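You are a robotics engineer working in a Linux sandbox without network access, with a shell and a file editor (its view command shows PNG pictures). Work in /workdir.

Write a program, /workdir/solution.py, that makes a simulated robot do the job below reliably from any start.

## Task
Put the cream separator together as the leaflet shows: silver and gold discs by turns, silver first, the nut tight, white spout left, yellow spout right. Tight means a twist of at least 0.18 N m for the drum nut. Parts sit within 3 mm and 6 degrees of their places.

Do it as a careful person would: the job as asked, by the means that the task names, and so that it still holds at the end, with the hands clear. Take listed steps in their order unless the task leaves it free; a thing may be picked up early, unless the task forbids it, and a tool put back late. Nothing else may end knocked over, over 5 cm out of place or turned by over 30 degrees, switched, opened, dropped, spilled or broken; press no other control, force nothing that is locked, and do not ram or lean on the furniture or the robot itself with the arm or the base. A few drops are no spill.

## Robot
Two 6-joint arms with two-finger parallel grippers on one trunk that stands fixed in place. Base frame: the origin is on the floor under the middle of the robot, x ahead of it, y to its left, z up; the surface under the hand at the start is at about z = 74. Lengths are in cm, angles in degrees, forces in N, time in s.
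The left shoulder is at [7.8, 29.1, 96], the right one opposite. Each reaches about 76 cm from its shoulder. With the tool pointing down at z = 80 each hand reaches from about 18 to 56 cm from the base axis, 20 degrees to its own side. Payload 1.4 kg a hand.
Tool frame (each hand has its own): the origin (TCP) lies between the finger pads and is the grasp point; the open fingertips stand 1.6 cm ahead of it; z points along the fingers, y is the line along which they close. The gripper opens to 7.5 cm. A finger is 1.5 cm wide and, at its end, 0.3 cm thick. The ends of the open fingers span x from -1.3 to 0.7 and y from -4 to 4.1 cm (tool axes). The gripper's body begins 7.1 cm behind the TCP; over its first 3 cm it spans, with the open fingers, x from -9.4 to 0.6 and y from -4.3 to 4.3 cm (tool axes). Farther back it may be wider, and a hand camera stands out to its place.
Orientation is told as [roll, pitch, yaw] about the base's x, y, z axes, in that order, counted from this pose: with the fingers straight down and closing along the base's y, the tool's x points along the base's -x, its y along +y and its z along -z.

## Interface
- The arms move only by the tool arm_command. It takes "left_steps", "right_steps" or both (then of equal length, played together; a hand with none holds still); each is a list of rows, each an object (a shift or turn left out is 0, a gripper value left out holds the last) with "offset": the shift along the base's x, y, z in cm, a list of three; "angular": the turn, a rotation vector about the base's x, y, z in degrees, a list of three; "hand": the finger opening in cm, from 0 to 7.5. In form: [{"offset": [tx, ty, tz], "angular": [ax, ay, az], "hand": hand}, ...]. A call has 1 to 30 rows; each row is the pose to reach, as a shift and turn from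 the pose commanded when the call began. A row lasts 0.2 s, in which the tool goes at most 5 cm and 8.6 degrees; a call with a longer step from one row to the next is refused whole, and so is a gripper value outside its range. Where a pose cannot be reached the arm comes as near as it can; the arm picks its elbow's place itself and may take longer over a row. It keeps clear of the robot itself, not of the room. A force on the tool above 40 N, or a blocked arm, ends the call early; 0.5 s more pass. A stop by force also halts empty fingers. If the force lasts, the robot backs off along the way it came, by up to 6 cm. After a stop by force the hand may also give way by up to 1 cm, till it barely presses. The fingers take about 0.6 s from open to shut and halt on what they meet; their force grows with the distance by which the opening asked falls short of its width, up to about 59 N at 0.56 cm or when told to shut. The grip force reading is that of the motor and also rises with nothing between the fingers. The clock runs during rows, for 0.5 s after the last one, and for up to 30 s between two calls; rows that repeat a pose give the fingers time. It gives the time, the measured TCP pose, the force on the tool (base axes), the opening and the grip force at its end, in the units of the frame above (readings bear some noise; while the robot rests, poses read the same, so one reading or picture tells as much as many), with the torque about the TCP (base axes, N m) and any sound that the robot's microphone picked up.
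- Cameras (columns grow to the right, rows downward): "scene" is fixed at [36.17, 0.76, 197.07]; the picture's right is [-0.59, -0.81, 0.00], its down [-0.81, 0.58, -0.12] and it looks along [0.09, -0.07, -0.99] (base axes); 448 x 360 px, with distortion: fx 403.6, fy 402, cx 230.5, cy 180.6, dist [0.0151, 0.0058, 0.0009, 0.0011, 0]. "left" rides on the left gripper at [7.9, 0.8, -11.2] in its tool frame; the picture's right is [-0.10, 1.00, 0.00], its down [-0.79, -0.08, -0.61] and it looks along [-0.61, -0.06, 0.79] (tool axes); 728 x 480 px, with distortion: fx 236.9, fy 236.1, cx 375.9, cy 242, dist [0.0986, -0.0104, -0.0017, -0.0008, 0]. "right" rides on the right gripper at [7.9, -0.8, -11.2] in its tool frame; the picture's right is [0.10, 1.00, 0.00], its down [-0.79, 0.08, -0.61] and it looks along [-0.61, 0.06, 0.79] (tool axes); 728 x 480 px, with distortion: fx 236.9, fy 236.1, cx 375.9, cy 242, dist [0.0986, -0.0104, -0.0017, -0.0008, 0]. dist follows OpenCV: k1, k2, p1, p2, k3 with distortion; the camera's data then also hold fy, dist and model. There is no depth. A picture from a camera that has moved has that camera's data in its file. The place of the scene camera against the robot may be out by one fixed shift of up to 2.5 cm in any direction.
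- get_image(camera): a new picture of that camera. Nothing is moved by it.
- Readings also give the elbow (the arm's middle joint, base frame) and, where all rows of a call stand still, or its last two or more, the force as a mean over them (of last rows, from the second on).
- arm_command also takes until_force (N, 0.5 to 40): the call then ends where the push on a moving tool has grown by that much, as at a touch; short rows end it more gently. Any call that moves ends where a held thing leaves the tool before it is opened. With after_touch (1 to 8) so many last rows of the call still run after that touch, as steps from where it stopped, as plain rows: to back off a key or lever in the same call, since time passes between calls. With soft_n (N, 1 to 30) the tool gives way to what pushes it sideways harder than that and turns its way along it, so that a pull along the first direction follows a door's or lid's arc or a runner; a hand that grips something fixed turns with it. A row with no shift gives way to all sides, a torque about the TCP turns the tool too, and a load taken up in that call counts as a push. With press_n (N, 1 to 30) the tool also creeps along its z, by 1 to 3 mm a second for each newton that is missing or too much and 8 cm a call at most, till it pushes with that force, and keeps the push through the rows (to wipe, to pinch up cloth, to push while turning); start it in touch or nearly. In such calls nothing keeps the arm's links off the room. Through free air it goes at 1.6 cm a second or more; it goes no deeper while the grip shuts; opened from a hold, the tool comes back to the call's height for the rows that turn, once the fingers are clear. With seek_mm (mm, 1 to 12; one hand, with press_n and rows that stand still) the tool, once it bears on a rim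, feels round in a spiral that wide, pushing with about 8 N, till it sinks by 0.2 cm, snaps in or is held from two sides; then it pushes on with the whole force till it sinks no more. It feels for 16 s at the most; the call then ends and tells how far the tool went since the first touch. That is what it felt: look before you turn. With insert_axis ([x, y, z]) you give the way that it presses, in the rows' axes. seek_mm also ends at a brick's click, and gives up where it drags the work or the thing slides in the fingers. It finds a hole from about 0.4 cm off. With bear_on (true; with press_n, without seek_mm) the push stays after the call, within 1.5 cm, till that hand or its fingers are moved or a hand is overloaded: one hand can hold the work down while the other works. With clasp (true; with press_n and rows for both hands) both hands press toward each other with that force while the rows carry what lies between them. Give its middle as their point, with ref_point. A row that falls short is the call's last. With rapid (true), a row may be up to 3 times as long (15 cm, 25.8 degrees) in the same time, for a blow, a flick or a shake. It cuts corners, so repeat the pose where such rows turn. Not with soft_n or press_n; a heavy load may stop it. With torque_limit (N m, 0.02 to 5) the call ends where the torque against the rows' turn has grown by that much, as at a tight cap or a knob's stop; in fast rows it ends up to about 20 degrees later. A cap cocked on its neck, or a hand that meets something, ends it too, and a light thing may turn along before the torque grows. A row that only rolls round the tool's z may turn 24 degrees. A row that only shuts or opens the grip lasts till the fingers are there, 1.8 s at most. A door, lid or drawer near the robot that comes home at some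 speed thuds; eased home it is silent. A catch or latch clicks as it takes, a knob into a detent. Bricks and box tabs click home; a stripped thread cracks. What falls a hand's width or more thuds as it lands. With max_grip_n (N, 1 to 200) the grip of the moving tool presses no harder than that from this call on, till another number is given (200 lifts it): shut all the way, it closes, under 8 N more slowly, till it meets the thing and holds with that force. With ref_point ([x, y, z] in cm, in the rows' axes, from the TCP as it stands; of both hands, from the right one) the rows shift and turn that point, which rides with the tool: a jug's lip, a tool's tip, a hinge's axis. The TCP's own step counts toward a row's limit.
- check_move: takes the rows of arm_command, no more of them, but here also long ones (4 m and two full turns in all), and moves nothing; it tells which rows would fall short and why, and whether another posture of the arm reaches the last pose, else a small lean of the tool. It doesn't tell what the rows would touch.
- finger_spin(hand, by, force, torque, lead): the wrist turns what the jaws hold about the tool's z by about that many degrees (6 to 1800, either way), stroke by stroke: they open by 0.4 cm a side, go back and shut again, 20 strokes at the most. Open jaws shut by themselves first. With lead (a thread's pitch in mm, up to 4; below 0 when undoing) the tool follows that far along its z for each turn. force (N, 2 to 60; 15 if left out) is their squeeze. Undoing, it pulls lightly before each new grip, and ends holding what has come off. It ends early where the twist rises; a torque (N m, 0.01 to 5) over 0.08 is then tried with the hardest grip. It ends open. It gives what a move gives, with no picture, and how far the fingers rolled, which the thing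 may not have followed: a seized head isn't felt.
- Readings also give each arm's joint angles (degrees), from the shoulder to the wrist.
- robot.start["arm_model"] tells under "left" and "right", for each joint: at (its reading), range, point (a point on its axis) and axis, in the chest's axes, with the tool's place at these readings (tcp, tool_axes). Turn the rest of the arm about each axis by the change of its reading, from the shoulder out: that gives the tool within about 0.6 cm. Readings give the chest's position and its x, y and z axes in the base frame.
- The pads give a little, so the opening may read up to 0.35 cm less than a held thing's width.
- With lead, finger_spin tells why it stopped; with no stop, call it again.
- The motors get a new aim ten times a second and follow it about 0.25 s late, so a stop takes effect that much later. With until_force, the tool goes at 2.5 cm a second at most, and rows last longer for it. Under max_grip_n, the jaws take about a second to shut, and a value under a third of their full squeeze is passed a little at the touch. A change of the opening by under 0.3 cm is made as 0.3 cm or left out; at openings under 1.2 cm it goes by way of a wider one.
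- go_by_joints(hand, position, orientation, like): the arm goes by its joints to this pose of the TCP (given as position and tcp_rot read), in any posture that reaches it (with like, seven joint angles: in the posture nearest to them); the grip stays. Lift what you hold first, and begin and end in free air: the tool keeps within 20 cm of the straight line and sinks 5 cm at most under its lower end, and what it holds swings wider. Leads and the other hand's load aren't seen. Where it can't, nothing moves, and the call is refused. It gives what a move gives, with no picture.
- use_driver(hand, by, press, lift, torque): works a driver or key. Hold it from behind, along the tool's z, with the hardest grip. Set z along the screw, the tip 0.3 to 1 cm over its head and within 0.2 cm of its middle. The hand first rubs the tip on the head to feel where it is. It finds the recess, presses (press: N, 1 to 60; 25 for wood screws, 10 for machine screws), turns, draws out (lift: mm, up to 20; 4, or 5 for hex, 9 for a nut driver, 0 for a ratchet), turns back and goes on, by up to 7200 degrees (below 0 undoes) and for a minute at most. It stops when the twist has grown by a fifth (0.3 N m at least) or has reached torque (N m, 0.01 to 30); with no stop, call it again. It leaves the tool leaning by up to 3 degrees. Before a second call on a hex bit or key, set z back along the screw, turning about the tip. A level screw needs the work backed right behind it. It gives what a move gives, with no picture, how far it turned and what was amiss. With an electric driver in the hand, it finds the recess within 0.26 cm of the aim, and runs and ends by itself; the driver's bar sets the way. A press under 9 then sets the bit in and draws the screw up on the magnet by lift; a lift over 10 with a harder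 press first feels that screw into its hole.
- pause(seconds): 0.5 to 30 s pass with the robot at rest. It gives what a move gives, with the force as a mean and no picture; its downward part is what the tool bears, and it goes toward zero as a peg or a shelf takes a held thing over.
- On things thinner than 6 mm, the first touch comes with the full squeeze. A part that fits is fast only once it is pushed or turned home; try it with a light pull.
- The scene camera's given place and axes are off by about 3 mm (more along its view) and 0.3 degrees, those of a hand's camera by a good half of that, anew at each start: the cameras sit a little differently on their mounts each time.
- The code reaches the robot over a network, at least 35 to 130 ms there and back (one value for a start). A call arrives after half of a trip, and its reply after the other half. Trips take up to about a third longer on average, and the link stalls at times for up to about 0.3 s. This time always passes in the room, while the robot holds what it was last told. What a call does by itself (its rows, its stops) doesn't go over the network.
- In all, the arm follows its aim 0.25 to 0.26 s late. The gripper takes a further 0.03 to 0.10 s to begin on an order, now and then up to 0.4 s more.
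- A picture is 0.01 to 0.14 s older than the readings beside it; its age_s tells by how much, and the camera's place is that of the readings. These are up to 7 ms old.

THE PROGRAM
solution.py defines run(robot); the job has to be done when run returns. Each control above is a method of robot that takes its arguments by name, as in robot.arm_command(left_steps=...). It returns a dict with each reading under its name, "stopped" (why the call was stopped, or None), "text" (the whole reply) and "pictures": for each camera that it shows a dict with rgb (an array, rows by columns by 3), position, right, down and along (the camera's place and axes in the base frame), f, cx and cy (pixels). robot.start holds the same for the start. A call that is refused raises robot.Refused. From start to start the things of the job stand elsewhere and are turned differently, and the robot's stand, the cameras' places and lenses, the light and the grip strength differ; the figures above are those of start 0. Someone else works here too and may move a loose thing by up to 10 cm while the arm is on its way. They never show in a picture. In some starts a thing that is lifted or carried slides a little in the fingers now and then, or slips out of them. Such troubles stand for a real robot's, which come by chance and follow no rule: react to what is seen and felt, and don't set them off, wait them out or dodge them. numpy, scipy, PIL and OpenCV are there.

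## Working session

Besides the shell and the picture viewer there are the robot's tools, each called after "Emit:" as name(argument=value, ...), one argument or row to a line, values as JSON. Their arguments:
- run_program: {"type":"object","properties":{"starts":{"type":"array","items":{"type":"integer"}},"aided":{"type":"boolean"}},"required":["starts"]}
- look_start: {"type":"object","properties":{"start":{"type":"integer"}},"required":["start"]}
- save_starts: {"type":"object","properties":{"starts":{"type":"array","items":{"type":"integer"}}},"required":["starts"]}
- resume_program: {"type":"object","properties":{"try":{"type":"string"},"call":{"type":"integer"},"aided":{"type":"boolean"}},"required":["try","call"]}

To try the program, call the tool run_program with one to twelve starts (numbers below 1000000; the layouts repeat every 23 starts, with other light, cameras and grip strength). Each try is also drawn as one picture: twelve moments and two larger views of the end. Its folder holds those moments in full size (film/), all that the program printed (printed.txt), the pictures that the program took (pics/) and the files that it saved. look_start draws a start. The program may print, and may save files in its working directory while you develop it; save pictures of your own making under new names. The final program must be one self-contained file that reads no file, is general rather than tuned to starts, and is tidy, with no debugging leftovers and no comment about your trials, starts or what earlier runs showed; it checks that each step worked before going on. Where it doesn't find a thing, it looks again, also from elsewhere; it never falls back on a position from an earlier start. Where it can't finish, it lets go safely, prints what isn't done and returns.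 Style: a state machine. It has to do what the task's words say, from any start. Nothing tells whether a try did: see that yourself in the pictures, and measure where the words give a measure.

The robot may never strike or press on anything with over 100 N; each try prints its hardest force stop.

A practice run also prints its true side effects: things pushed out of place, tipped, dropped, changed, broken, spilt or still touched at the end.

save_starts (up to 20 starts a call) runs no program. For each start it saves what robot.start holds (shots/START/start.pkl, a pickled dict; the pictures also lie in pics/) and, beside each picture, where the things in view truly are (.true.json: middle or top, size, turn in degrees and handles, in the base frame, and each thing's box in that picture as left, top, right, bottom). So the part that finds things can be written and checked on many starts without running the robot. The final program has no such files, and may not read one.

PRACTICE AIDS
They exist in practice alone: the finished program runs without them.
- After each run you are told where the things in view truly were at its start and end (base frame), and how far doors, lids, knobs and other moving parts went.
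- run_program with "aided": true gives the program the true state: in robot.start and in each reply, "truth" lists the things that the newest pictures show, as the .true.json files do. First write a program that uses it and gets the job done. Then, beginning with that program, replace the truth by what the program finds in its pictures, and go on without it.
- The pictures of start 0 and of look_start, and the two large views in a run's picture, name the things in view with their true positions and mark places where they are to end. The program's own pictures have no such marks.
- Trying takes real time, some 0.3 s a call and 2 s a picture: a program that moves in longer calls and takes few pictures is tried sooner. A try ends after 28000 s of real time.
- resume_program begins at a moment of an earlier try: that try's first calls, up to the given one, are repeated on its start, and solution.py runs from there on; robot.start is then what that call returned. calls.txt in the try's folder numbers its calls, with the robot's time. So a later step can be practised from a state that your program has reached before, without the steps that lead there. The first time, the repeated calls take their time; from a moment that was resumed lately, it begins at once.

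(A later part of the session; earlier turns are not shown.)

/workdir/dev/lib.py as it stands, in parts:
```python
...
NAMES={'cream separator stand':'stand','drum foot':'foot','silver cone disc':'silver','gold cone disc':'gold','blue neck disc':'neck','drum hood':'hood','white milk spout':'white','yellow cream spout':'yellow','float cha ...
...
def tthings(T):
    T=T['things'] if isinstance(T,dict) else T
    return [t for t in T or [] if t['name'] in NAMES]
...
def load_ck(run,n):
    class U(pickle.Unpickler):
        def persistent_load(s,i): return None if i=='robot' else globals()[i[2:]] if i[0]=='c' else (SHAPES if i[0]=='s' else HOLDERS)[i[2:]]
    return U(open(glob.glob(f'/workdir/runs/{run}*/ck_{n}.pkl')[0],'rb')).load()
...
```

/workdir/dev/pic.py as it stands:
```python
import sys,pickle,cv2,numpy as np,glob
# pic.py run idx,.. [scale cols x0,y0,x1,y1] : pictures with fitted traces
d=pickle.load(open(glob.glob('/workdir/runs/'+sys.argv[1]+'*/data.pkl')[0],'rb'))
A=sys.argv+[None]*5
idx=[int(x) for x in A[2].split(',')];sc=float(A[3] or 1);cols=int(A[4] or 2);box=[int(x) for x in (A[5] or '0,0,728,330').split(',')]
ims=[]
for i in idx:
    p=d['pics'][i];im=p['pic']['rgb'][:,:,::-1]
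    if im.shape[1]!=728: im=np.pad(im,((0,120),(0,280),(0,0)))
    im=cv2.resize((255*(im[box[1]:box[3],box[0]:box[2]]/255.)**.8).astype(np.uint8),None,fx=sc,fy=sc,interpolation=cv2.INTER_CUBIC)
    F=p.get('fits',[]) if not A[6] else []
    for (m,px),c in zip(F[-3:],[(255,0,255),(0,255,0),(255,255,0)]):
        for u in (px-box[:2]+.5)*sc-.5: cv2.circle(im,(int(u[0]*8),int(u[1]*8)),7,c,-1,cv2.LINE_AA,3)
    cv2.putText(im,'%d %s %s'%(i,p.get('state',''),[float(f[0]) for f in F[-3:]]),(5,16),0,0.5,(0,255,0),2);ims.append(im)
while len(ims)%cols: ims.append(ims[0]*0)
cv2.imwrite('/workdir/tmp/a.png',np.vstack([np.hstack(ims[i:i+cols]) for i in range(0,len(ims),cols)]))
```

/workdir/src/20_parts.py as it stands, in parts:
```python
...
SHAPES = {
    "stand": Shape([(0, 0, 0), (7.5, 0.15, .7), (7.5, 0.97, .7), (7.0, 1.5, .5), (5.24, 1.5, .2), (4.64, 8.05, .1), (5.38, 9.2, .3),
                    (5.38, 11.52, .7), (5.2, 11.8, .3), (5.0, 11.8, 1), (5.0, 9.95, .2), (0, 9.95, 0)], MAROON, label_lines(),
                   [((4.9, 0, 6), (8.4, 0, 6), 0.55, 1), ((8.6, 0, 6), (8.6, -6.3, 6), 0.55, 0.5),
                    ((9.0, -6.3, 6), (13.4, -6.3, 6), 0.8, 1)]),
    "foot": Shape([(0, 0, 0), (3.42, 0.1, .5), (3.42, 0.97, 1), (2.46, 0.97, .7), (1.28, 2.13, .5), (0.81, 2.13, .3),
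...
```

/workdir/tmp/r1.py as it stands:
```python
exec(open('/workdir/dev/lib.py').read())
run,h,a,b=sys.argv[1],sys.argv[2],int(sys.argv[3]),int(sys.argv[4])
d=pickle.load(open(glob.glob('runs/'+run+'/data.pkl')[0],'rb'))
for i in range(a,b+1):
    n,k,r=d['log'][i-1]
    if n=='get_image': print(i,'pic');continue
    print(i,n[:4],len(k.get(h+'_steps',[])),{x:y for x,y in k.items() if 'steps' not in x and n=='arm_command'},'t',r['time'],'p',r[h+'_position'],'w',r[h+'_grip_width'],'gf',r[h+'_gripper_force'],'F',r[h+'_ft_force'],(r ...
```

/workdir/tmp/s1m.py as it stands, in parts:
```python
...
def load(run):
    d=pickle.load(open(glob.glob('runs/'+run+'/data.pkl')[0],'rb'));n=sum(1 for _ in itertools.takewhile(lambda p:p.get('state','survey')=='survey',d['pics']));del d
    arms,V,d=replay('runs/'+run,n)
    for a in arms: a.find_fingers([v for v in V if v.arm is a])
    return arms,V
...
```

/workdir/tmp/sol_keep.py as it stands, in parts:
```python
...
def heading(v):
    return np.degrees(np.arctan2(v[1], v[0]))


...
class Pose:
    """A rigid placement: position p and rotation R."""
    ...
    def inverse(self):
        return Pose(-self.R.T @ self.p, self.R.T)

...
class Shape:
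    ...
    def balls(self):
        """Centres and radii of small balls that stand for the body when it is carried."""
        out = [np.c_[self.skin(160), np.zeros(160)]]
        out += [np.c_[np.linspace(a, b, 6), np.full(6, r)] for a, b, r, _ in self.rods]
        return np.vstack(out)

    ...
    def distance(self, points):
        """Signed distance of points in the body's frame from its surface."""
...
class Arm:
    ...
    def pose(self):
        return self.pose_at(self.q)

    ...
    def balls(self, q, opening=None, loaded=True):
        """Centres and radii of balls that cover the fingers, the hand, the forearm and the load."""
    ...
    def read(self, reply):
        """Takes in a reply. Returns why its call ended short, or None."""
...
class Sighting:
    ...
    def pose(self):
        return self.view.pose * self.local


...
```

```bash
cd /workdir; export OMP_NUM_THREADS=1 OPENBLAS_NUM_THREADS=1; python dev/pic.py 046_start23 85,86,87,94 1.5 2 170,20,600,290; python tmp/r1.py 046_start23 left 385 388 | cut -c1-250; cat > tmp/c1.py <<'E'
exec(open('/workdir/dev/lib.py').read())
j=load_ck('046_start52',797);arm=j.right
print(j.state.__name__,arm.load.kind,arm.pose.p,arm.pose.R,arm.force)
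B=arm.balls(arm.q)
for t in j.stack[-3:]+j.stack[:1]:
    d=t.shape.distance(t.pose.inverse()(B[:,:3]))-B[:,3];i=np.argsort(d)[:3];print(t.kind,t.pose.p,d[i],arm.pose.inverse()(B[i,:3]).round(1).tolist())
y=j.stack[-2];print(arm.pose.inverse()(y.pose([[13.4,0,.8],[10,0,.8],[7,0,.8]])))
E
python tmp/c1.py; grep -A9 "pick float" runs/046_start52/log.txt | cut -c1-120;python tmp/r1.py 046_start52 right 792 799 | cut -c1-250
```

```text
385 arm_ 2 {} t 595.6 p [60.69, 15.39, 78.98] w 7.5 gf 0.1 F [0.4, 1.2, 0.0]  []
386 pic
387 arm_ 10 {'until_force': 12} t 598.4 p [61.39, 15.26, 77.5] w 7.5 gf 0.1 F [3.7, -1.9, 6.7] stopped in row 10 (left hand): the force on the tool changed by as muc []
388 arm_ 1 {} t 599.2 p [61.36, 15.21, 77.59] w 7.5 gf 0.0 F [2.9, 0.0, 7.2]  []
carry float [ 31.17 -24.83  81.15] [[-0.46 -0.79  0.4 ]
 [-0.61  0.61  0.51]
 [-0.65 -0.01 -0.76]] [ 1.5 -0.5 -1.6]
white [34.52 -9.41 85.05] [4.33 5.08 5.67] [[-8.4, 1.9, -5.4], [-6.6, 1.7, -4.3], [-7.8, 3.3, -8.6]]
yellow [34.64 -9.38 89.95] [-0.81  0.63  0.83] [[-8.4, -1.9, -5.4], [-7.8, 0.0, -8.6], [-8.4, 1.9, -5.4]]
chamber [34.58 -9.4  93.85] [5.55 5.6  6.43] [[-7.8, 3.3, -8.6], [-8.4, 1.9, -5.4], [-7.8, 0.0, -8.6]]
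stand [34.61 -9.43 74.05] [6.15 6.39 6.43] [[-0.3, 1.5, 4.0], [-0.7, 1.0, 4.0], [-0.3, 0.6, 4.1]]
[[ -9.01  -1.52  -4.93]
 [-11.09   0.54  -3.2 ]
 [-12.92   2.36  -1.67]]
784 pick float right [ 31.57 -24.23  74.87] tilt 40.00 
788   seen float [-0.11  0.12  0.06] m 0.79 lean 0.3
791   seen float [-0.06 -0.02  0.03] m 0.79 lean 0.2
792   at grip [-0.27 -0.12 -0.17] None
793   at grip [ 0.09 -0.02  0.04] None
794   width 1.47
797   held m 0.68 w 89 shown 0.79
797   in hand [-0.01  0.06 -0.02] [-0.49 -0.31  0.23] o 1.47
797 STATE carry 17 pic 161
800 STATE line_up 17 pic 161
792 arm_ 10 {'until_force': 12} t 1366.9 p [30.83, -24.57, 78.54] w 3.97 gf 0.1 F [-1.0, 0.5, 0.7]  []
793 arm_ 2 {'until_force': 12} t 1368.0 p [31.19, -24.47, 78.78] w 3.97 gf 0.0 F [-0.5, -0.4, -1.3]  []
794 arm_ 2 {'max_grip_n': 30} t 1370.0 p [31.31, -24.42, 78.85] w 1.47 gf 28.9 F [0.6, -1.3, -0.3]  []
795 arm_ 4 {} t 1371.5 p [31.37, -24.52, 81.57] w 1.47 gf 29.5 F [0.0, 0.5, -1.0]  []
796 arm_ 3 {} t 1372.7 p [31.34, -24.57, 81.94] w 1.47 gf 29.1 F [1.5, -0.5, -1.6]  []
797 pic
798 arm_ 30 {} t 1381.4 p [30.82, -12.37, 130.89] w 1.47 gf 29.0 F [-0.9, -0.5, -1.5]  []
799 arm_ 16 {} t 1385.2 p [33.71, -8.63, 102.99] w 1.47 gf 28.7 F [-0.4, -0.6, 0.1]  []
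```

View /workdir/tmp/a.png

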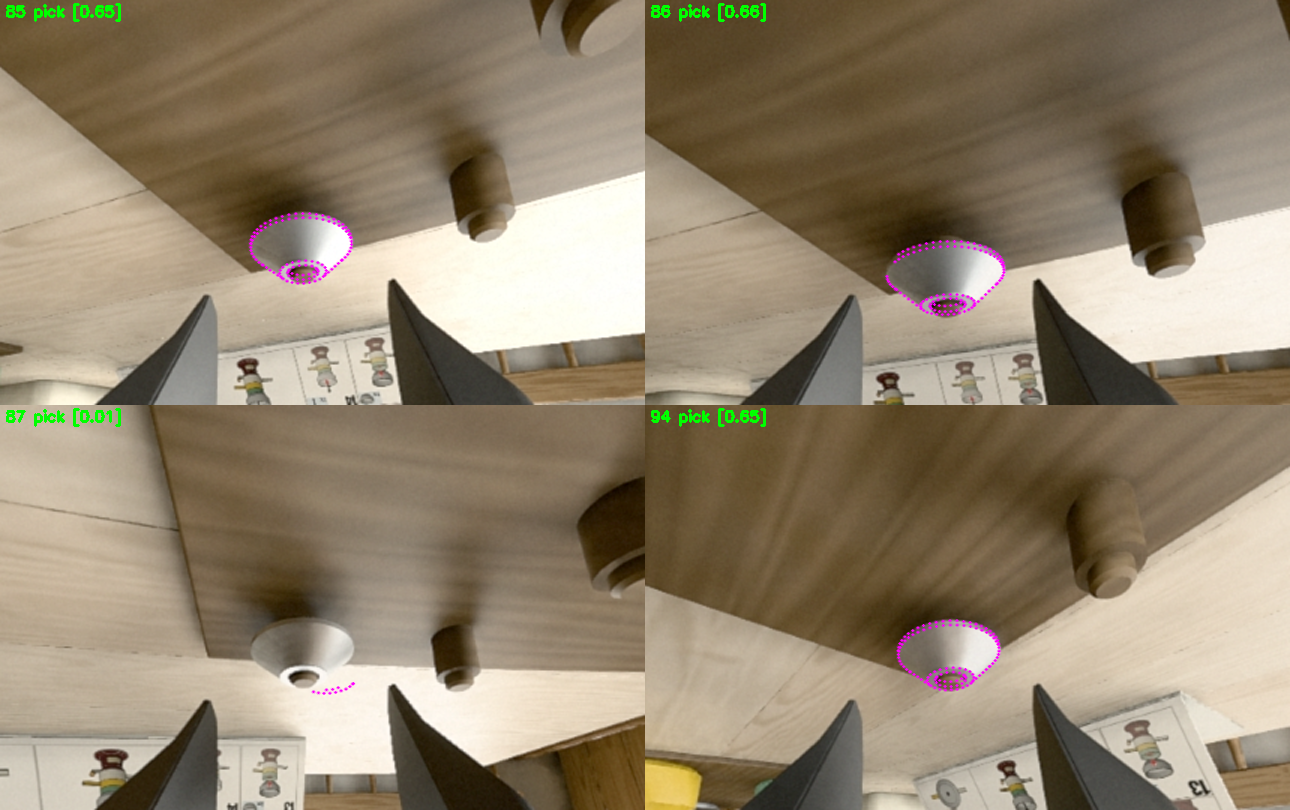

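```bash
cd /workdir; export OMP_NUM_THREADS=1 OPENBLAS_NUM_THREADS=1; cat > tmp/w1.py <<'E'
exec(open('/workdir/dev/lib.py').read())
for f in sorted(glob.glob('runs/%s*/data.pkl'%sys.argv[1])):
    d=pickle.load(open(f,'rb'));last=None
    for i,p in enumerate(d['pics']):
        T=[t for t in tthings(p['truth']) if NAMES[t['name']]==sys.argv[2]]
        s=T and (T[0]['centre'],T[0]['tilt'])
        if s and s!=last: print(i,p['call'],p.get('state'),p.get('n'),s,'prev seen at pic',seen if last else None)
        if s: last=s;seen=i
E
python tmp/w1.py 046_start23 hood | head -8;  python tmp/w1.py 046_start47 foot | head -4; cat > tmp/c2.py <<'E'
exec(open('/workdir/dev/lib.py').read())
j=load_ck('046_start23',387);arm=j.left;B=arm.balls(arm.q);print(arm.pose.p,heading(arm.pose.axis),np.degrees(arm.q))
for nm,(sh,P) in [(t.kind,t.body) for t in j.loose]+[('peg',h) for h in j.holders]+[('hood2',(SHAPES['hood'],Pose([45.3,20.35,74.8])))]:
    d=sh.distance(P.inverse()(B[:,:3]))-B[:,3];i=np.argmin(d)
    if d[i]<3: print(nm,P.p,d[i],arm.pose.inverse()(B[i,:3]).round(1))
E
python tmp/c2.py
```

```text
0 3 survey 0 ([53.1, 13.4, 78.4], 0) prev seen at pic None
80 358 pick 9 ([45.7, 20.0, 78.4], 0) prev seen at pic 79
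87 395 pick 10 ([45.3, 20.2, 78.4], 0) prev seen at pic 86
115 493 pick 12 ([45.2, 20.3, 81.6], 0) prev seen at pic 114
116 496 line_up 12 ([37.9, -10.1, 98.3], 1) prev seen at pic 115
117 506 lower 12 ([37.9, -10.0, 90.1], 0) prev seen at pic 116
118 513 centre 12 ([38.0, -10.1, 88.6], 0) prev seen at pic 117
119 517 check 13 ([38.0, -10.2, 88.6], 0) prev seen at pic 118
0 3 survey 0 ([39.2, 22.6, 79.6], 0) prev seen at pic None
36 137 pick 1 ([40.2, 28.4, 79.6], 0) prev seen at pic 35
45 162 pick 1 ([40.1, 28.5, 82.9], 1) prev seen at pic 44
46 165 line_up 1 ([37.1, -3.2, 91.3], 0) prev seen at pic 45
[61.08 15.37 77.59] -15.345188547940218 [15.03 58.62 67.82 20.36 90.32 -1.04]
silver [62.66 14.93 75.82] 1.0704216718673707 [-0.3 -3.9  1.5]
hood [53.22 13.52 74.75] 1.328125178600108 [-1.  -3.3 -8.6]
peg [62.7  14.92 76.1 ] 2.7239004188306755 [-1.3 -4.   0.5]
hood2 [45.3  20.35 74.8 ] -1.4980694532394407 [  8.6   0.  -12.1]
```

```bash
cd /workdir; ls; wc -l src/*; cat dev/mk.sh; cat src/00_head.py src/20_parts.py
```

```text
__pycache__
dev
old
pics
runs
shots
solution.py
src
start0
tmp
   114 src/00_head.py
   381 src/10_vision.py
   109 src/20_parts.py
   268 src/30_arm.py
   290 src/40_survey.py
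   256 src/50_plan.py
   725 src/60_job.py
  2143 total
#!/bin/bash
# mk.sh 'python lines'
cat /workdir/src/*.py /workdir/dev/rec.py > /workdir/solution.py; echo "$1" >> /workdir/solution.py; python3 -m py_compile /workdir/solution.py
"""Assembles the cream separator: a state machine over look, pick, place and check steps."""
import copy
import itertools
from collections import Counter, namedtuple
from contextlib import suppress
from functools import cached_property

import cv2
import numpy as np
from scipy.ndimage import map_coordinates
from scipy.spatial.transform import Rotation

UP = np.array([0.0, 0.0, 1.0])
TOOL_DOWN = np.diag([-1.0, 1.0, -1.0])


class Trouble(Exception):
    """A step did not go as planned."""


class NoWay(Trouble):
    """An arm can't get to a place; it hasn't set out."""


# ---------------------------------------------------------------- geometry

def unit(v):
    return v / np.linalg.norm(v, axis=-1, keepdims=True)


def cross(a, b):
    return np.array([a[1] * b[2] - a[2] * b[1], a[2] * b[0] - a[0] * b[2], a[0] * b[1] - a[1] * b[0]])


def turn(w):
    """Rotation matrix of a rotation vector (radians)."""
    return cv2.Rodrigues(np.asarray(w, float))[0]


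def turn_vector(R):
    return Rotation.from_matrix(R).as_rotvec()


def squared_up(axes):
    """The rotation matrix whose columns come nearest to three axes."""
    u, _, v = np.linalg.svd(np.array(axes, float).T)
    return u @ v


def spin(degrees):
    return turn(UP * np.radians(degrees))


def turn_onto(a, b):
    """The shortest rotation that takes direction a to direction b."""
    w = cross(a, b)
    s = np.linalg.norm(w)
    return np.eye(3) if s < 1e-9 else turn(w / s * np.arctan2(s, a @ b))


def heading(v):
    return np.degrees(np.arctan2(v[1], v[0]))


def level(degrees):
    return np.array([np.cos(np.radians(degrees)), np.sin(np.radians(degrees)), 0.0])


def wrap(degrees, period=360.0):
    return (degrees + period / 2) % period - period / 2


def angle_between(a, b):
    return np.degrees(np.arctan2(np.linalg.norm(cross(a, b)), a @ b))


def tool_axes(azimuth, tilt, roll=0.0):
    """The tool leaning from straight down toward an azimuth, then rolled about the fingers."""
    return Rotation.from_euler("zyz", [roll, -tilt, azimuth], degrees=True).as_matrix() @ TOOL_DOWN


class Pose:
    """A rigid placement: position p and rotation R."""

    def __init__(self, p=(0, 0, 0), R=None):
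        self.p = np.array(p, float)
        self.R = np.eye(3) if R is None else np.array(R, float)

    def __mul__(self, other):
        return Pose(self.p + self.R @ other.p, self.R @ other.R)

    def __call__(self, points):
        return np.asarray(points, float) @ self.R.T + self.p

    def inverse(self):
        return Pose(-self.R.T @ self.p, self.R.T)

    def shifted(self, d):
        return Pose(self.p + np.asarray(d, float), self.R)

    def turned(self, R, about):
        return Pose(about + R @ (self.p - about), R @ self.R)

    def toward(self, other, share):
        w = turn_vector(other.R @ self.R.T)
        return Pose(self.p + share * (other.p - self.p), turn(share * w) @ self.R)

    @property
    def axis(self):
        return self.R[:, 2]

    @property
    def yaw(self):
        return heading(self.R[:, 0])


# ---------------------------------------------------------------- the parts

TABLE, TRAY, TALLEST = 74.0, 74.8, 86.0     # heights of the table, of the boards on it, and of the tallest loose part
WORK_AREA = ((26.0, 82.0), (-72.0, 62.0))

# Colours are ranges of log(red / green), log(blue / green) and log(brightness).
SILVER = ((-0.25, 0.18), (-0.3, 0.25), (-1.1, 2))
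GREY = ((-0.3, 0.35), (-0.5, 0.35), (-2.6, 2))
GOLD = ((0.0, 0.55), (-9, -0.7), (-2, 2))
BRASS = ((0.0, 0.65), (-9, -0.5), (-2.2, 2))
BLUE = ((-9, -0.25), (0.2, 9), (-2.2, 2))
GREEN = ((-9, -0.12), (-0.9, 0.05), (-2.2, 2))
RED = ((0.6, 9), (-9, 0.2), (-1.4, 2))
MAROON = ((0.5, 9), (-9, 0.2), (-3.5, -0.7))
BLACK = ((-0.6, 0.6), (-1.5, 0.6), (-9, -1.3))


def spout(top):
    """The lines and the rod of a level trough that points along x."""
    lines = [((5.9, y, top), (13.4, y, top), 1.0) for y in (-1.1, -0.85, 0.85, 1.1)]
    lines += [((5.9, y, top - 1.6), (13.4, y, top - 1.6), 0.3) for y in (-1.1, 1.1)]
    return dict(lines=lines, rods=[((7.0, 0, top - 0.8), (12.8, 0, top - 0.8), 1.3, 0)])


def label_lines():
    """The border of the label on the stand, which faces away from the crank."""
    low, high = ([r * level(180 + a) + z * UP for a in np.linspace(-34.5, 34.5, 7)] for r, z in ((5.07, 3.85), (4.82, 6.4)))
    border = low + high[::-1] + low[:1]
    return [(a, b, 2.0 if a[2] != b[2] else 0.5) for a, b in zip(border, border[1:])]


def foot_marks():
    return [(spin(a) @ (2.55, y, 0.97), spin(a) @ (3.35, y, 0.97), 2.0) for a in (0, 90, 180, 270) for y in (-0.1, 0.1)]


DISC = [(0.84, 1.4, .7), (1.2, 1.4, 0), (2.6, 0, 0), (2.8, 0, 1), (2.8, 0.24, .5), (1.28, 1.7, 1), (0.84, 1.7, 1)]
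SHAPES = {
    "stand": Shape([(0, 0, 0), (7.5, 0.15, .7), (7.5, 0.97, .7), (7.0, 1.5, .5), (5.24, 1.5, .2), (4.64, 8.05, .1), (5.38, 9.2, .3),
                    (5.38, 11.52, .7), (5.2, 11.8, .3), (5.0, 11.8, 1), (5.0, 9.95, .2), (0, 9.95, 0)], MAROON, label_lines(),
                   [((4.9, 0, 6), (8.4, 0, 6), 0.55, 1), ((8.6, 0, 6), (8.6, -6.3, 6), 0.55, 0.5),
                    ((9.0, -6.3, 6), (13.4, -6.3, 6), 0.8, 1)]),
    "foot": Shape([(0, 0, 0), (3.42, 0.1, .5), (3.42, 0.97, 1), (2.46, 0.97, .7), (1.28, 2.13, .5), (0.81, 2.13, .3),
                   (0.81, 8.0, .5), (0.61, 8.15, 0), (0.61, 9.5, .3), (0.48, 9.7, 1), (0, 9.7, 0)], GREY, foot_marks(), period=90.0),
    "silver": Shape(DISC, SILVER),
    "gold": Shape(DISC, GOLD),
    "neck": Shape([(0.82, 1.4, 0), (1.1, 1.3, 0), (2.6, 0, 0), (2.86, 0.03, 1), (1.25, 1.5, .3), (1.25, 2.8, 1), (0.82, 2.8, 1)], BLUE),
    "hood": Shape([(0.84, 6.2, 0), (3.05, 4.3, 0), (3.05, 0, 0), (3.29, 0, .5), (3.29, 4.5, 1), (1.79, 6.0, .5),
                   (1.79, 7.2, 1), (0.84, 7.2, 1)], GREY),
    "nut": Shape([(0.62, 0, 0), (1.48, 0, .5), (1.48, 1.4, 1), (0.62, 1.4, 1)], BRASS),
    "white": Shape([(3.69, 0.8, .7), (5.55, 0.8, 0), (5.55, 0, 0), (5.85, 0, 1), (5.85, 5.6, 1), (5.57, 5.6, 1),
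                    (5.57, 1.1, .3), (4.0, 1.1, 0), (4.0, 2.6, .7), (3.69, 2.6, .7)], GREY, **spout(2.3)),
    "yellow": Shape([(2.48, 0.7, .7), (5.1, 0.7, 0), (5.1, 0, 0), (5.45, 0, 0), (5.45, 0.7, 0), (5.85, 0.7, 1), (5.85, 4.6, 1),
                     (5.63, 4.6, 1), (5.63, 0.95, .3), (2.48, 0.95, 1)], GOLD, **spout(2.4)),
    "chamber": Shape([(0, 0.7, 0), (5.1, 0.7, 0), (5.1, 0, 0), (5.45, 0, 0), (5.45, 0.7, 0), (5.85, 0.7, 1), (5.85, 4.0, 1),
                      (5.6, 4.0, 1), (5.6, 0.96, .3), (3.12, 0.96, .2), (3.12, 1.77, .7), (2.92, 1.77, .7), (2.92, 0.96, .3),
                      (0, 0.96, 0)], GREEN),
    "float": Shape([(0, 0, 0), (2.6, 0.18, 1), (2.6, 0.98, .7), (2.42, 1.22, .5), (0.81, 1.22, .2), (0.81, 2.5, .4),
                    (0.6, 2.7, .5), (0, 2.7, 0)], RED),
    "bowl": Shape([(0, 0.7, 0), (5.1, 0.7, 0), (5.1, 0, 0), (5.45, 0, 0), (5.45, 0.7, 0), (5.8, 0.7, .3), (7.99, 4.0, .7),
                   (7.99, 8.5, 1), (7.69, 8.5, 1), (7.69, 4.0, .5), (5.53, 1.0, .3), (1.2, 1.0, 0), (1.2, 3.41, 1), (0.87, 3.41, 1),
                   (0.87, 1.0, 0), (0, 1.0, 0)], GREY),
    "plug": Shape([(0, 0, 0), (0.58, 0.02, 3), (0.58, 8.97, 0), (1.19, 8.97, 1), (1.19, 10.6, .3), (1.0, 10.8, 1), (0, 10.8, 0)], BLACK),
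}
COUNTS = dict.fromkeys(SHAPES, 1) | {"silver": 5, "gold": 4}
REST = dict.fromkeys(SHAPES, TRAY) | {"stand": TABLE, "silver": TRAY + 1.3, "gold": TRAY + 1.3}
WEIGHTS = {"foot": 1.6, "hood": 1.7, "white": 0.9, "yellow": 0.9, "chamber": 0.9, "bowl": 3.4}    # N
PEG = Shape([(0, -1.3, 0), (0.8, -1.3, 0), (0.8, 1.6, 0), (0, 1.6, 0)])
BOARD = Shape([(0, 0, 0), (15, 0, 0), (15, TRAY - TABLE, 0), (0, TRAY - TABLE, 0)])
HOLDERS = {"silver": PEG, "gold": PEG, "plug": Shape([(0, -0.3, 0), (1.4, -0.3, 0), (1.4, 1.8, 0), (0, 1.8, 0)])}

# How a part is pinched: the pinch's distance from the axis, the height of the fingertips, the height at which the
# fingers are centred on it, the width between the pads, the opening on the way there, and the squeeze.
Pinch = namedtuple("Pinch", "offset tip level width opening force")
PINCHES = {
    "stand": Pinch(5.19, 10.35, 11.7, 0.45, 3.0, 200),
    "foot": Pinch(0, 5.0, 6.5, 1.6, 4.5, 200),
    "silver": Pinch(0, -0.6, 0.2, 5.6, 7.5, 25),
    "gold": Pinch(0, -0.6, 0.2, 5.6, 7.5, 25),
    "neck": Pinch(0, 1.7, 2.5, 2.45, 5.0, 30),
    "hood": Pinch(0, 1.8, 3.2, 6.6, 7.5, 40),
    "nut": Pinch(0, 0.35, 1.0, 2.95, 4.8, 40),
    "white": Pinch(5.71, 3.4, 5.4, 0.35, 2.4, 200),
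    "yellow": Pinch(5.74, 2.4, 4.4, 0.35, 2.6, 200),
    "chamber": Pinch(5.74, 1.9, 3.9, 0.35, 2.6, 200),
    "float": Pinch(0, 1.5, 2.2, 1.6, 4.0, 30),
    "bowl": Pinch(7.85, 5.6, 8.2, 0.35, 3.0, 200),
    "plug": Pinch(0, 8.8, 9.9, 2.4, 5.0, 200),
}

# The leaflet's steps. Heights are over the table: where the part sits, and below which it is threaded on or in. The bases
# are the parts that it is lined up with. The turn is from the crank's direction. A part may be let go a drop over its
# seat, or twisted clockwise before it is let go. One with play in its seat is centred by eye. It has to look right from
# so many places.
Step = namedtuple("Step", "kind seat entry bases turn drop twist play looks", defaults=((), None, 0, 0, False, 1))
STEPS = [Step("foot", 10.0, 11.8, ("stand",), turn=0)]
STEPS += [Step(("silver", "gold")[i % 2], 11.05 + 0.4 * i, 19.7, ("stand", "foot"), drop=1.2) for i in range(9)]
STEPS += [Step("neck", 14.65, 19.7, ("stand", "foot")),
          Step("hood", 11.0, 19.7, ("stand", "foot", "neck")),
          Step("nut", 19.2, 19.7, ("hood", "foot"), twist=50),
          Step("white", 11.0, 19.7, ("stand", "hood", "nut"), turn=90, play=True, looks=2),
          Step("yellow", 15.9, 19.7, ("stand", "hood", "nut", "white"), turn=-90, play=True, looks=2),
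          Step("chamber", 19.8, 20.5, ("stand", "white", "yellow"), play=True),
          Step("float", 20.8, 23.8, ("yellow", "chamber"), play=True),
          Step("bowl", 23.1, 23.8, ("white", "yellow", "chamber"), play=True),
          Step("plug", 24.05, 28.0, ("bowl",), drop=1.2, looks=2)]
NUT_SEAT = 18.2         # where the nut is when it is screwed down
NUT_TORQUE = 0.38       # N m beyond what the wrist reads while the nut turns freely
```

```bash
cd /workdir; cat src/50_plan.py
```

```text
# ---------------------------------------------------------------- planning grips, ways and viewpoints

BACK_OFF = 6.0      # how far behind a grip the hand stops to look
LIFT = 2.8          # how far a part is lifted straight up
HOVER = 0.8         # how far over the stack a part is lined up
SLACK = 0.12        # how far over its seat a part with play is let go, so that the hand doesn't push it aside


def gap(balls, bodies, floor=TRAY):
    """The least distance from some balls to the floor, the robot's trunk and shoulders, and some bodies; exact up to 4 cm."""
    x, y, z, r = balls.T
    trunk = np.hypot(np.maximum(x - 17.2, 0), np.maximum(z - 85.7, 0))
    shoulder = np.hypot(np.maximum(np.hypot(x - 6, abs(y) - 30) - 6, 0), np.maximum(z - 101, 0))
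    least = (np.minimum(np.minimum(trunk, shoulder), z - floor) - r).min()
    for shape, pose in bodies:
        near = balls[np.linalg.norm(balls[:, :3] - pose(shape.middle), axis=1) - balls[:, 3] < shape.extent + 4]
        if len(near):
            least = min(least, (shape.distance(pose.inverse()(near[:, :3])) - near[:, 3]).min())
    return least


def backed(tool, distance):
    return tool.shifted(-distance * tool.axis)


def grip_pose(pinch, azimuth, tilt, side):
    """The tool's pose in a part's frame, leaning toward an azimuth, with the wedge of each finger centred on the pinch."""
    t = np.radians(tilt)
    tip = pinch.tip + max(-1.1 * np.sin(t), 0)
    depth = pinch.level - tip
    corner = np.array([1.6 * np.sin(t) - 0.55 * np.cos(t), 0, -1.6 * np.cos(t) - 0.55 * np.sin(t)])
    ahead = (1.1 * np.cos(t) - depth * np.tan(t) + (depth - 1.1 * np.sin(t)) * np.tan(np.radians(42) - t)) / 2
    return Pose(R=spin(azimuth)) * Pose([-ahead, side * pinch.offset, tip] - corner, tool_axes(0, tilt))


def ease(arm, tools, opening, bodies, floor=TRAY, load=None):
    """How comfortably the arm takes some tool poses: (the least gap, a score), or None if it can't."""
    readings = []
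    for tool in tools:
        readings.append(arm.solve(tool))
        if readings[-1] is None:
            return None
    balls = np.vstack([arm.balls(q, opening, False) for q in readings])
    least = gap(balls, bodies, floor)
    room = min(arm.room(q) for q in readings)
    twist = max(abs(np.degrees(q[4]) - 90) + 0.3 * abs(np.degrees(q[5])) for q in readings)
    return least, 4 * min(least, 0.8) + 0.15 * min(room, 10) - 0.02 * twist


def plan_setting(arm, step, hold, axis, bodies):
    """The best turn about the stack's axis for setting a part down that is held so: (score, turn), or None."""
    pinch, options = PINCHES[step.kind], []
    period = SHAPES[step.kind].period
    turns = np.arange(0, 360, 10) if step.turn is None else step.turn + np.arange(0, 360, period)
    for angle in turns:
        tools = [axis * Pose(UP * (step.entry + HOVER), spin(angle)) * hold.inverse(),
                 axis * Pose(UP * (step.seat + step.drop), spin(angle - step.twist)) * hold.inverse()]
        found = ease(arm, tools + [backed(tools[1], 3)], pinch.width + 1.0, bodies, min(TRAY, axis.p[2]))
        if found and found[0] > 0:
            options.append((found[1], angle))
    return max(options, default=None)


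def ground(thing):
    """The height of the floor, going by a thing's lowest point, and the edge of the board on which it leans, if it does."""
    pose, slope = thing.pose, np.hypot(*thing.pose.axis[:2])
    radius, height, _ = min(thing.shape.profile, key=lambda corner: corner[1] * pose.axis[2] - corner[0] * slope)
    floor = pose.p[2] + height * pose.axis[2] - radius * slope
    if slope < 0.07 or floor > TRAY + 0.7:
        return (TRAY if floor > TRAY + 0.7 else pose.p[2]), []
    uphill = ((TRAY - TABLE) / slope - radius) * pose.axis[2] - 0.3 + BOARD.radius
    return floor, [(BOARD, Pose([*(pose.p - uphill * level(heading(pose.axis)))[:2], floor]))]


def plan_grip(arm, thing, step, axis, others, shallower=0.0):
    """The best grip with which a part can be both taken and set down, as the tool's pose in the part's frame, or None.

    A part that is only to be put aside may be taken by the very top of its rim, which lets the hand reach farther."""
    floor, board = ground(thing)
    pinch, bodies, options = thing.pinch._replace(tip=thing.pinch.tip + shallower), others + board + [thing.body], []
    tilts = range(-5 * int(angle_between(UP, thing.pose.axis) / 5), 76, 5)
    for tilt, side in itertools.product(tilts, (-1, 1) if pinch.offset else (1,)):
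        takes = []
        for lean in range(-80, 81, 10):
            grip = grip_pose(pinch, arm.outward(thing.pose.p) + lean - thing.pose.yaw, tilt, side)
            tool = thing.pose * grip
            found = ease(arm, [tool.shifted(LIFT * UP), tool, backed(tool, BACK_OFF / 2), backed(tool, BACK_OFF)], pinch.opening, bodies, floor)
            if found and found[0] > 0.05:
                tried = sum(np.exp(-(np.linalg.norm(turn_vector(tool.R @ R.T)) / 0.4) ** 2) for R in thing.failures)
                takes.append((found[1] - abs(tilt - 15) / 40 - 3 * tried, grip))
        takes.sort(key=lambda take: -take[0])
        for score, grip in takes[:1 if step.turn is None else None]:
            setting = plan_setting(arm, step, grip.inverse(), axis, others)
            if setting:
                options.append((score + setting[0], grip))
    if not options and not step.bases and pinch.offset and pinch.level - pinch.tip > 1.4:
        return plan_grip(arm, thing, step, axis, others, shallower + 0.5)
    return max(options, key=lambda option: option[0], default=(0, None))[1]


def plan_turning(arms, axis, bodies):
    """The best stroke for screwing the nut down: (arm, tilt, the azimuths from first to last), or None."""
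    pinch, options = PINCHES["nut"], []
    for arm, tilt in itertools.product(arms, range(0, 41, 4)):
        def clear(azimuth):
            tools = [axis * Pose(UP * height) * grip_pose(pinch, azimuth, tilt, 1) for height in (NUT_SEAT, NUT_SEAT + 3.5)]
            found = ease(arm, tools, pinch.opening, bodies)
            return bool(found) and found[0] > 0

        for free, azimuths in itertools.groupby(arm.outward(axis.p) - axis.yaw + np.arange(100, -101, -10), clear):
            azimuths = list(azimuths)
            spare = max(len(azimuths) - 13, 0) // 2
            if free and len(azimuths) > 3:
                options.append((10 * min(len(azimuths), 13) - 2.5 * tilt, arm, tilt, azimuths[spare:spare + 13]))
    return max(options, key=lambda option: option[0])[1:] if options else None


def detours():
    """Changes of the joints after the start and before the goal of a way: the shoulder raised, then at random."""
    for first, last in sorted(itertools.product(range(0, 41, 8), repeat=2), key=lambda pair: sum(pair) + max(pair)):
        yield np.radians([[0, -first, 0, 0, 0, 0], [0, -last, 0, 0, 0, 0]])
    chance = np.random.default_rng(0).normal([0, -20, 0, 0, 0, 0], [15, 15, 25, 25, 8, 8], (150, 2, 6))
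    yield from np.radians(chance * np.linspace(0.4, 1.3, 150)[:, None, None])


def plan_way(arm, goal, bodies, height):
    """Readings that lead to a goal clear of some bodies, and over some height as far as may be."""
    def gaps_at(q):
        balls = arm.balls(q)
        return np.array([gap(balls, bodies), 2.5 + 0.3 * ((balls[:, 2] - balls[:, 3]).min() - height)])

    ends = np.array([arm.q, goal])
    first, last = gaps_at(arm.q), gaps_at(goal)
    low, high = np.minimum(arm.limits[:, 0], ends), np.maximum(arm.limits[:, 1], ends)
    best = (-np.inf, None)
    for detour in detours():
        corners = [arm.q, *np.clip(ends + detour, low, high), goal]
        path = [q for a, b in zip(corners, corners[1:]) for q in arm.steps(a, b, 2.0)]
        spare = np.inf
        for i, q in enumerate(path):
            wanted = np.minimum(2.5, np.minimum(first + 0.35 * i, last + 0.35 * (len(path) - 1 - i)) - 0.3)
            spare = min(spare, *(gaps_at(q) - wanted))
            if spare < min(best[0], 0):
                break
        if spare > best[0]:
            best = spare, [b for a, b in zip(corners, corners[1:]) if abs(b - a).max() > 0] or [goal]
        if spare >= 0:
            break
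    if best[0] < -1.2:
        raise NoWay(f"no clear way for the {arm.hand} arm")
    return best[1]


def plan_vantage(arm, points, bodies, distance=22.0, swing=0.0, rise=40.0, floor=TRAY):
    """Readings at which the hand's camera sees some points, from about a given way round and up."""
    middle = np.mean(points, 0)
    grid = np.array(list(itertools.product(range(-45, 46, 15), range(10, 71, 10), (1, 1.2, 1.45), range(-45, 46, 15), range(0, 51, 10))))
    bearing, pitch, far, pan, tilt = grid.T
    a, b = np.radians(arm.outward(middle) + bearing), np.radians(pitch)
    eyes = middle - (far * distance)[:, None] * np.c_[np.cos(a) * np.cos(b), np.sin(a) * np.cos(b), -np.sin(b)]
    axes = Rotation.from_euler("yz", np.c_[-tilt, np.degrees(a) + pan], degrees=True).as_matrix() @ TOOL_DOWN
    pixels = arm.lens.project((points - eyes[:, None]) @ axes @ arm.mount.R)
    score = 8 * arm.lens.sees(pixels).mean(1) - (abs(bearing - swing) + abs(pitch - rise) + 0.4 * abs(pan)) / 30 - 2 * far
    score -= np.linalg.norm(pixels.clip(0, arm.lens.size).mean(1) - [arm.lens.centre[0], 130], axis=1) / 400
    for i in np.argsort(-score)[:2500]:
        q = arm.solve(Pose(eyes[i] - axes[i] @ arm.mount.p, axes[i]))
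        if q is not None and gap(arm.balls(q), bodies, floor) > 3:
            return q
    raise NoWay(f"the {arm.hand} hand finds no place to look from")


class Floor:
    """Where the stand can be: its flange on the bare table, and its crank clear of the parts."""

    ORIGIN, CELL, SIZE = np.array([15.0, -40.0]), 0.5, (140, 150)
    CRANK = np.array([(8.6, 0), (8.6, -3), (8.6, -6.3), (11, -6.3), (13.6, -6.3)])
    PIVOT = 5.6         # a sideways pull at the rim turns the stand about a point this far beyond its axis

    def __init__(self, views, stand):
        self.cells = np.dstack([*(self.ORIGIN[:, None, None] + self.CELL * np.indices(self.SIZE)), np.full(self.SIZE, TABLE + 0.4)])
        tones, back = [], stand.pose.inverse()
        for view in views:
            pixels = view.project(self.cells)
            seen = view.sees(pixels) & (unit(view.pose.p - self.cells)[..., 2] > 0.5)
            seen[seen] = ~stand.shape.hides(back(view.pose.p), back(self.cells[seen]))
            tones.append(np.ma.array(view.lookup(view.tone, pixels)[..., 0], mask=~seen))
        tone = np.ma.median(np.ma.stack(tones), 0).filled(0)
        away = np.linalg.norm(self.cells - stand.pose.p, axis=2)
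        taken = (tone < 0.7 * np.percentile(tone[(away > 8.5) & (away < 13)], 60)) & (away > 8.6)
        taken = cv2.morphologyEx(taken.astype(np.uint8), cv2.MORPH_OPEN, np.ones((4, 4), np.uint8), anchor=(-1, -1))
        self.bare = cv2.distanceTransform(1 - taken, cv2.DIST_L2, 5) * self.CELL - stand.shape.radius
        self.bare[self.cells[..., 0] > max(stand.pose.p[0], 52) + 2] = 0
        demerit = np.hypot(self.cells[..., 0] - 25, self.cells[..., 1] + 9) + 0.8 * np.clip(4 - self.bare, 0, 4)
        self.goal = self.cells.reshape(-1, 3)[np.argmin(demerit + 99 * ((self.bare < 1.2) | (self.cells[..., 0] < 34)))][:2]

    def at(self, image, places):
        return View.lookup(image.astype(np.float32), ((places - self.ORIGIN) / self.CELL)[..., ::-1])

    def room(self, places, yaws):
        """How much the stand has to spare at some places and turns."""
        c, s = np.cos(np.radians(yaws))[..., None], np.sin(np.radians(yaws))[..., None]
        crank = places[..., None, :] + np.stack([c * self.CRANK[:, 0] - s * self.CRANK[:, 1], s * self.CRANK[:, 0] + c * self.CRANK[:, 1]], -1)
        return np.minimum(self.at(self.bare, places) - 0.8, self.at(self.clear, crank).min(-1) - 2.3)

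    def chart(self, bodies):
        """Works out how much swinging leads to the goal from each place and turn, going round some bodies."""
        self.clear = np.min([shape.distance(pose.inverse()(self.cells + 5.6 * UP)) for shape, pose in bodies], 0)
        i, j, k = np.indices((36, 41, 36))
        toll = np.where(self.room(self.goal + np.stack([i - 4, j - 20], -1), 10.0 * k) > 0, 1.0, 6.0)
        self.far = np.full(toll.shape, 999.0)
        self.far[4, 20, 0] = 0
        for _ in range(60):
            for move in itertools.product((-1, 0, 1), repeat=3):
                shift, twist = np.hypot(*move[:2]), 1.2 * abs(move[2])
                self.far = np.minimum(self.far, np.roll(self.far, move, (0, 1, 2)) + toll * (max(shift, twist) + 0.35 * min(shift, twist)))

    def cost(self, places, yaws):
        return map_coordinates(self.far, [*(places - self.goal + (4, 20)).T, yaws / 10], order=1, mode="grid-wrap")

    def strokes(self, pose):
        """Swings by the rim, best first: the azimuth of the grip, and the stand's poses on the way.

        A straight pull at the rim would tip the stand, so each swing draws it only a little toward the grip."""
        turns = np.r_[-52:-12:4, -12:13:1.5, 16:53:4]
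        azimuth, angle, draw = (g.ravel() for g in np.meshgrid(np.arange(0, 360, 10), turns, np.linspace(0, 0.05, 3), indexing="ij"))
        swept = angle[:, None] * np.linspace(0, 1, 13)
        moves = (draw * abs(angle) + 1j * self.PIVOT * np.radians(angle))[:, None] / 12 * np.exp(1j * np.radians(azimuth[:, None] + swept))
        moves[:, 1:], moves[:, 0] = (moves[:, 1:] + moves[:, :-1]) / 2, 0
        places, yaws = pose.p[:2] + np.dstack([moves.real, moves.imag]).cumsum(1), pose.yaw + swept
        room = self.room(places[:, ::2], yaws[:, ::2])
        cost = self.cost(places[:, -1], yaws[:, -1]) + 999 * (room.min(1) < np.minimum(room[:, 0], 0) - 0.05)
        for i in np.argsort(cost)[:np.sum(cost < self.cost(places[:1, 0], yaws[:1, 0])[0] - 0.1)]:
            yield azimuth[i], [Pose([*p, pose.p[2]], spin(yaw)) for p, yaw in zip(places[i], yaws[i])]


def plan_stroke(arms, floor, stand, bodies):
    """The best pull that an arm can make: (arm, grip in the stand's frame, the stand's poses), or None."""
    pinch = PINCHES["stand"]
    for azimuth, poses in floor.strokes(stand.pose):
        options = []
        for arm, side in itertools.product(arms, (-1, 1)):
            lean = azimuth - 90 * side
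            if abs(wrap(lean - arm.outward(stand.pose.p))) > 80:
                continue
            for tilt in range(5, 46, 8):
                grip = grip_pose(pinch, lean - stand.pose.yaw, tilt, side)
                tools = [poses[-1] * grip, poses[0] * grip, poses[6] * grip] + [backed(p * grip, BACK_OFF) for p in (poses[0], poses[-1])]
                found = ease(arm, tools, pinch.opening, bodies)
                if found and found[0] > 1.5 and min(arm.room(arm.solve(tool)) for tool in tools[:3]) > 4:
                    if ease(arm, tools[1:2], pinch.opening, [stand.body])[0] > -0.05:
                        options.append((found[1] - tilt / 15, arm, grip))
        if options:
            return *max(options, key=lambda option: option[0])[1:], poses
    return None
```

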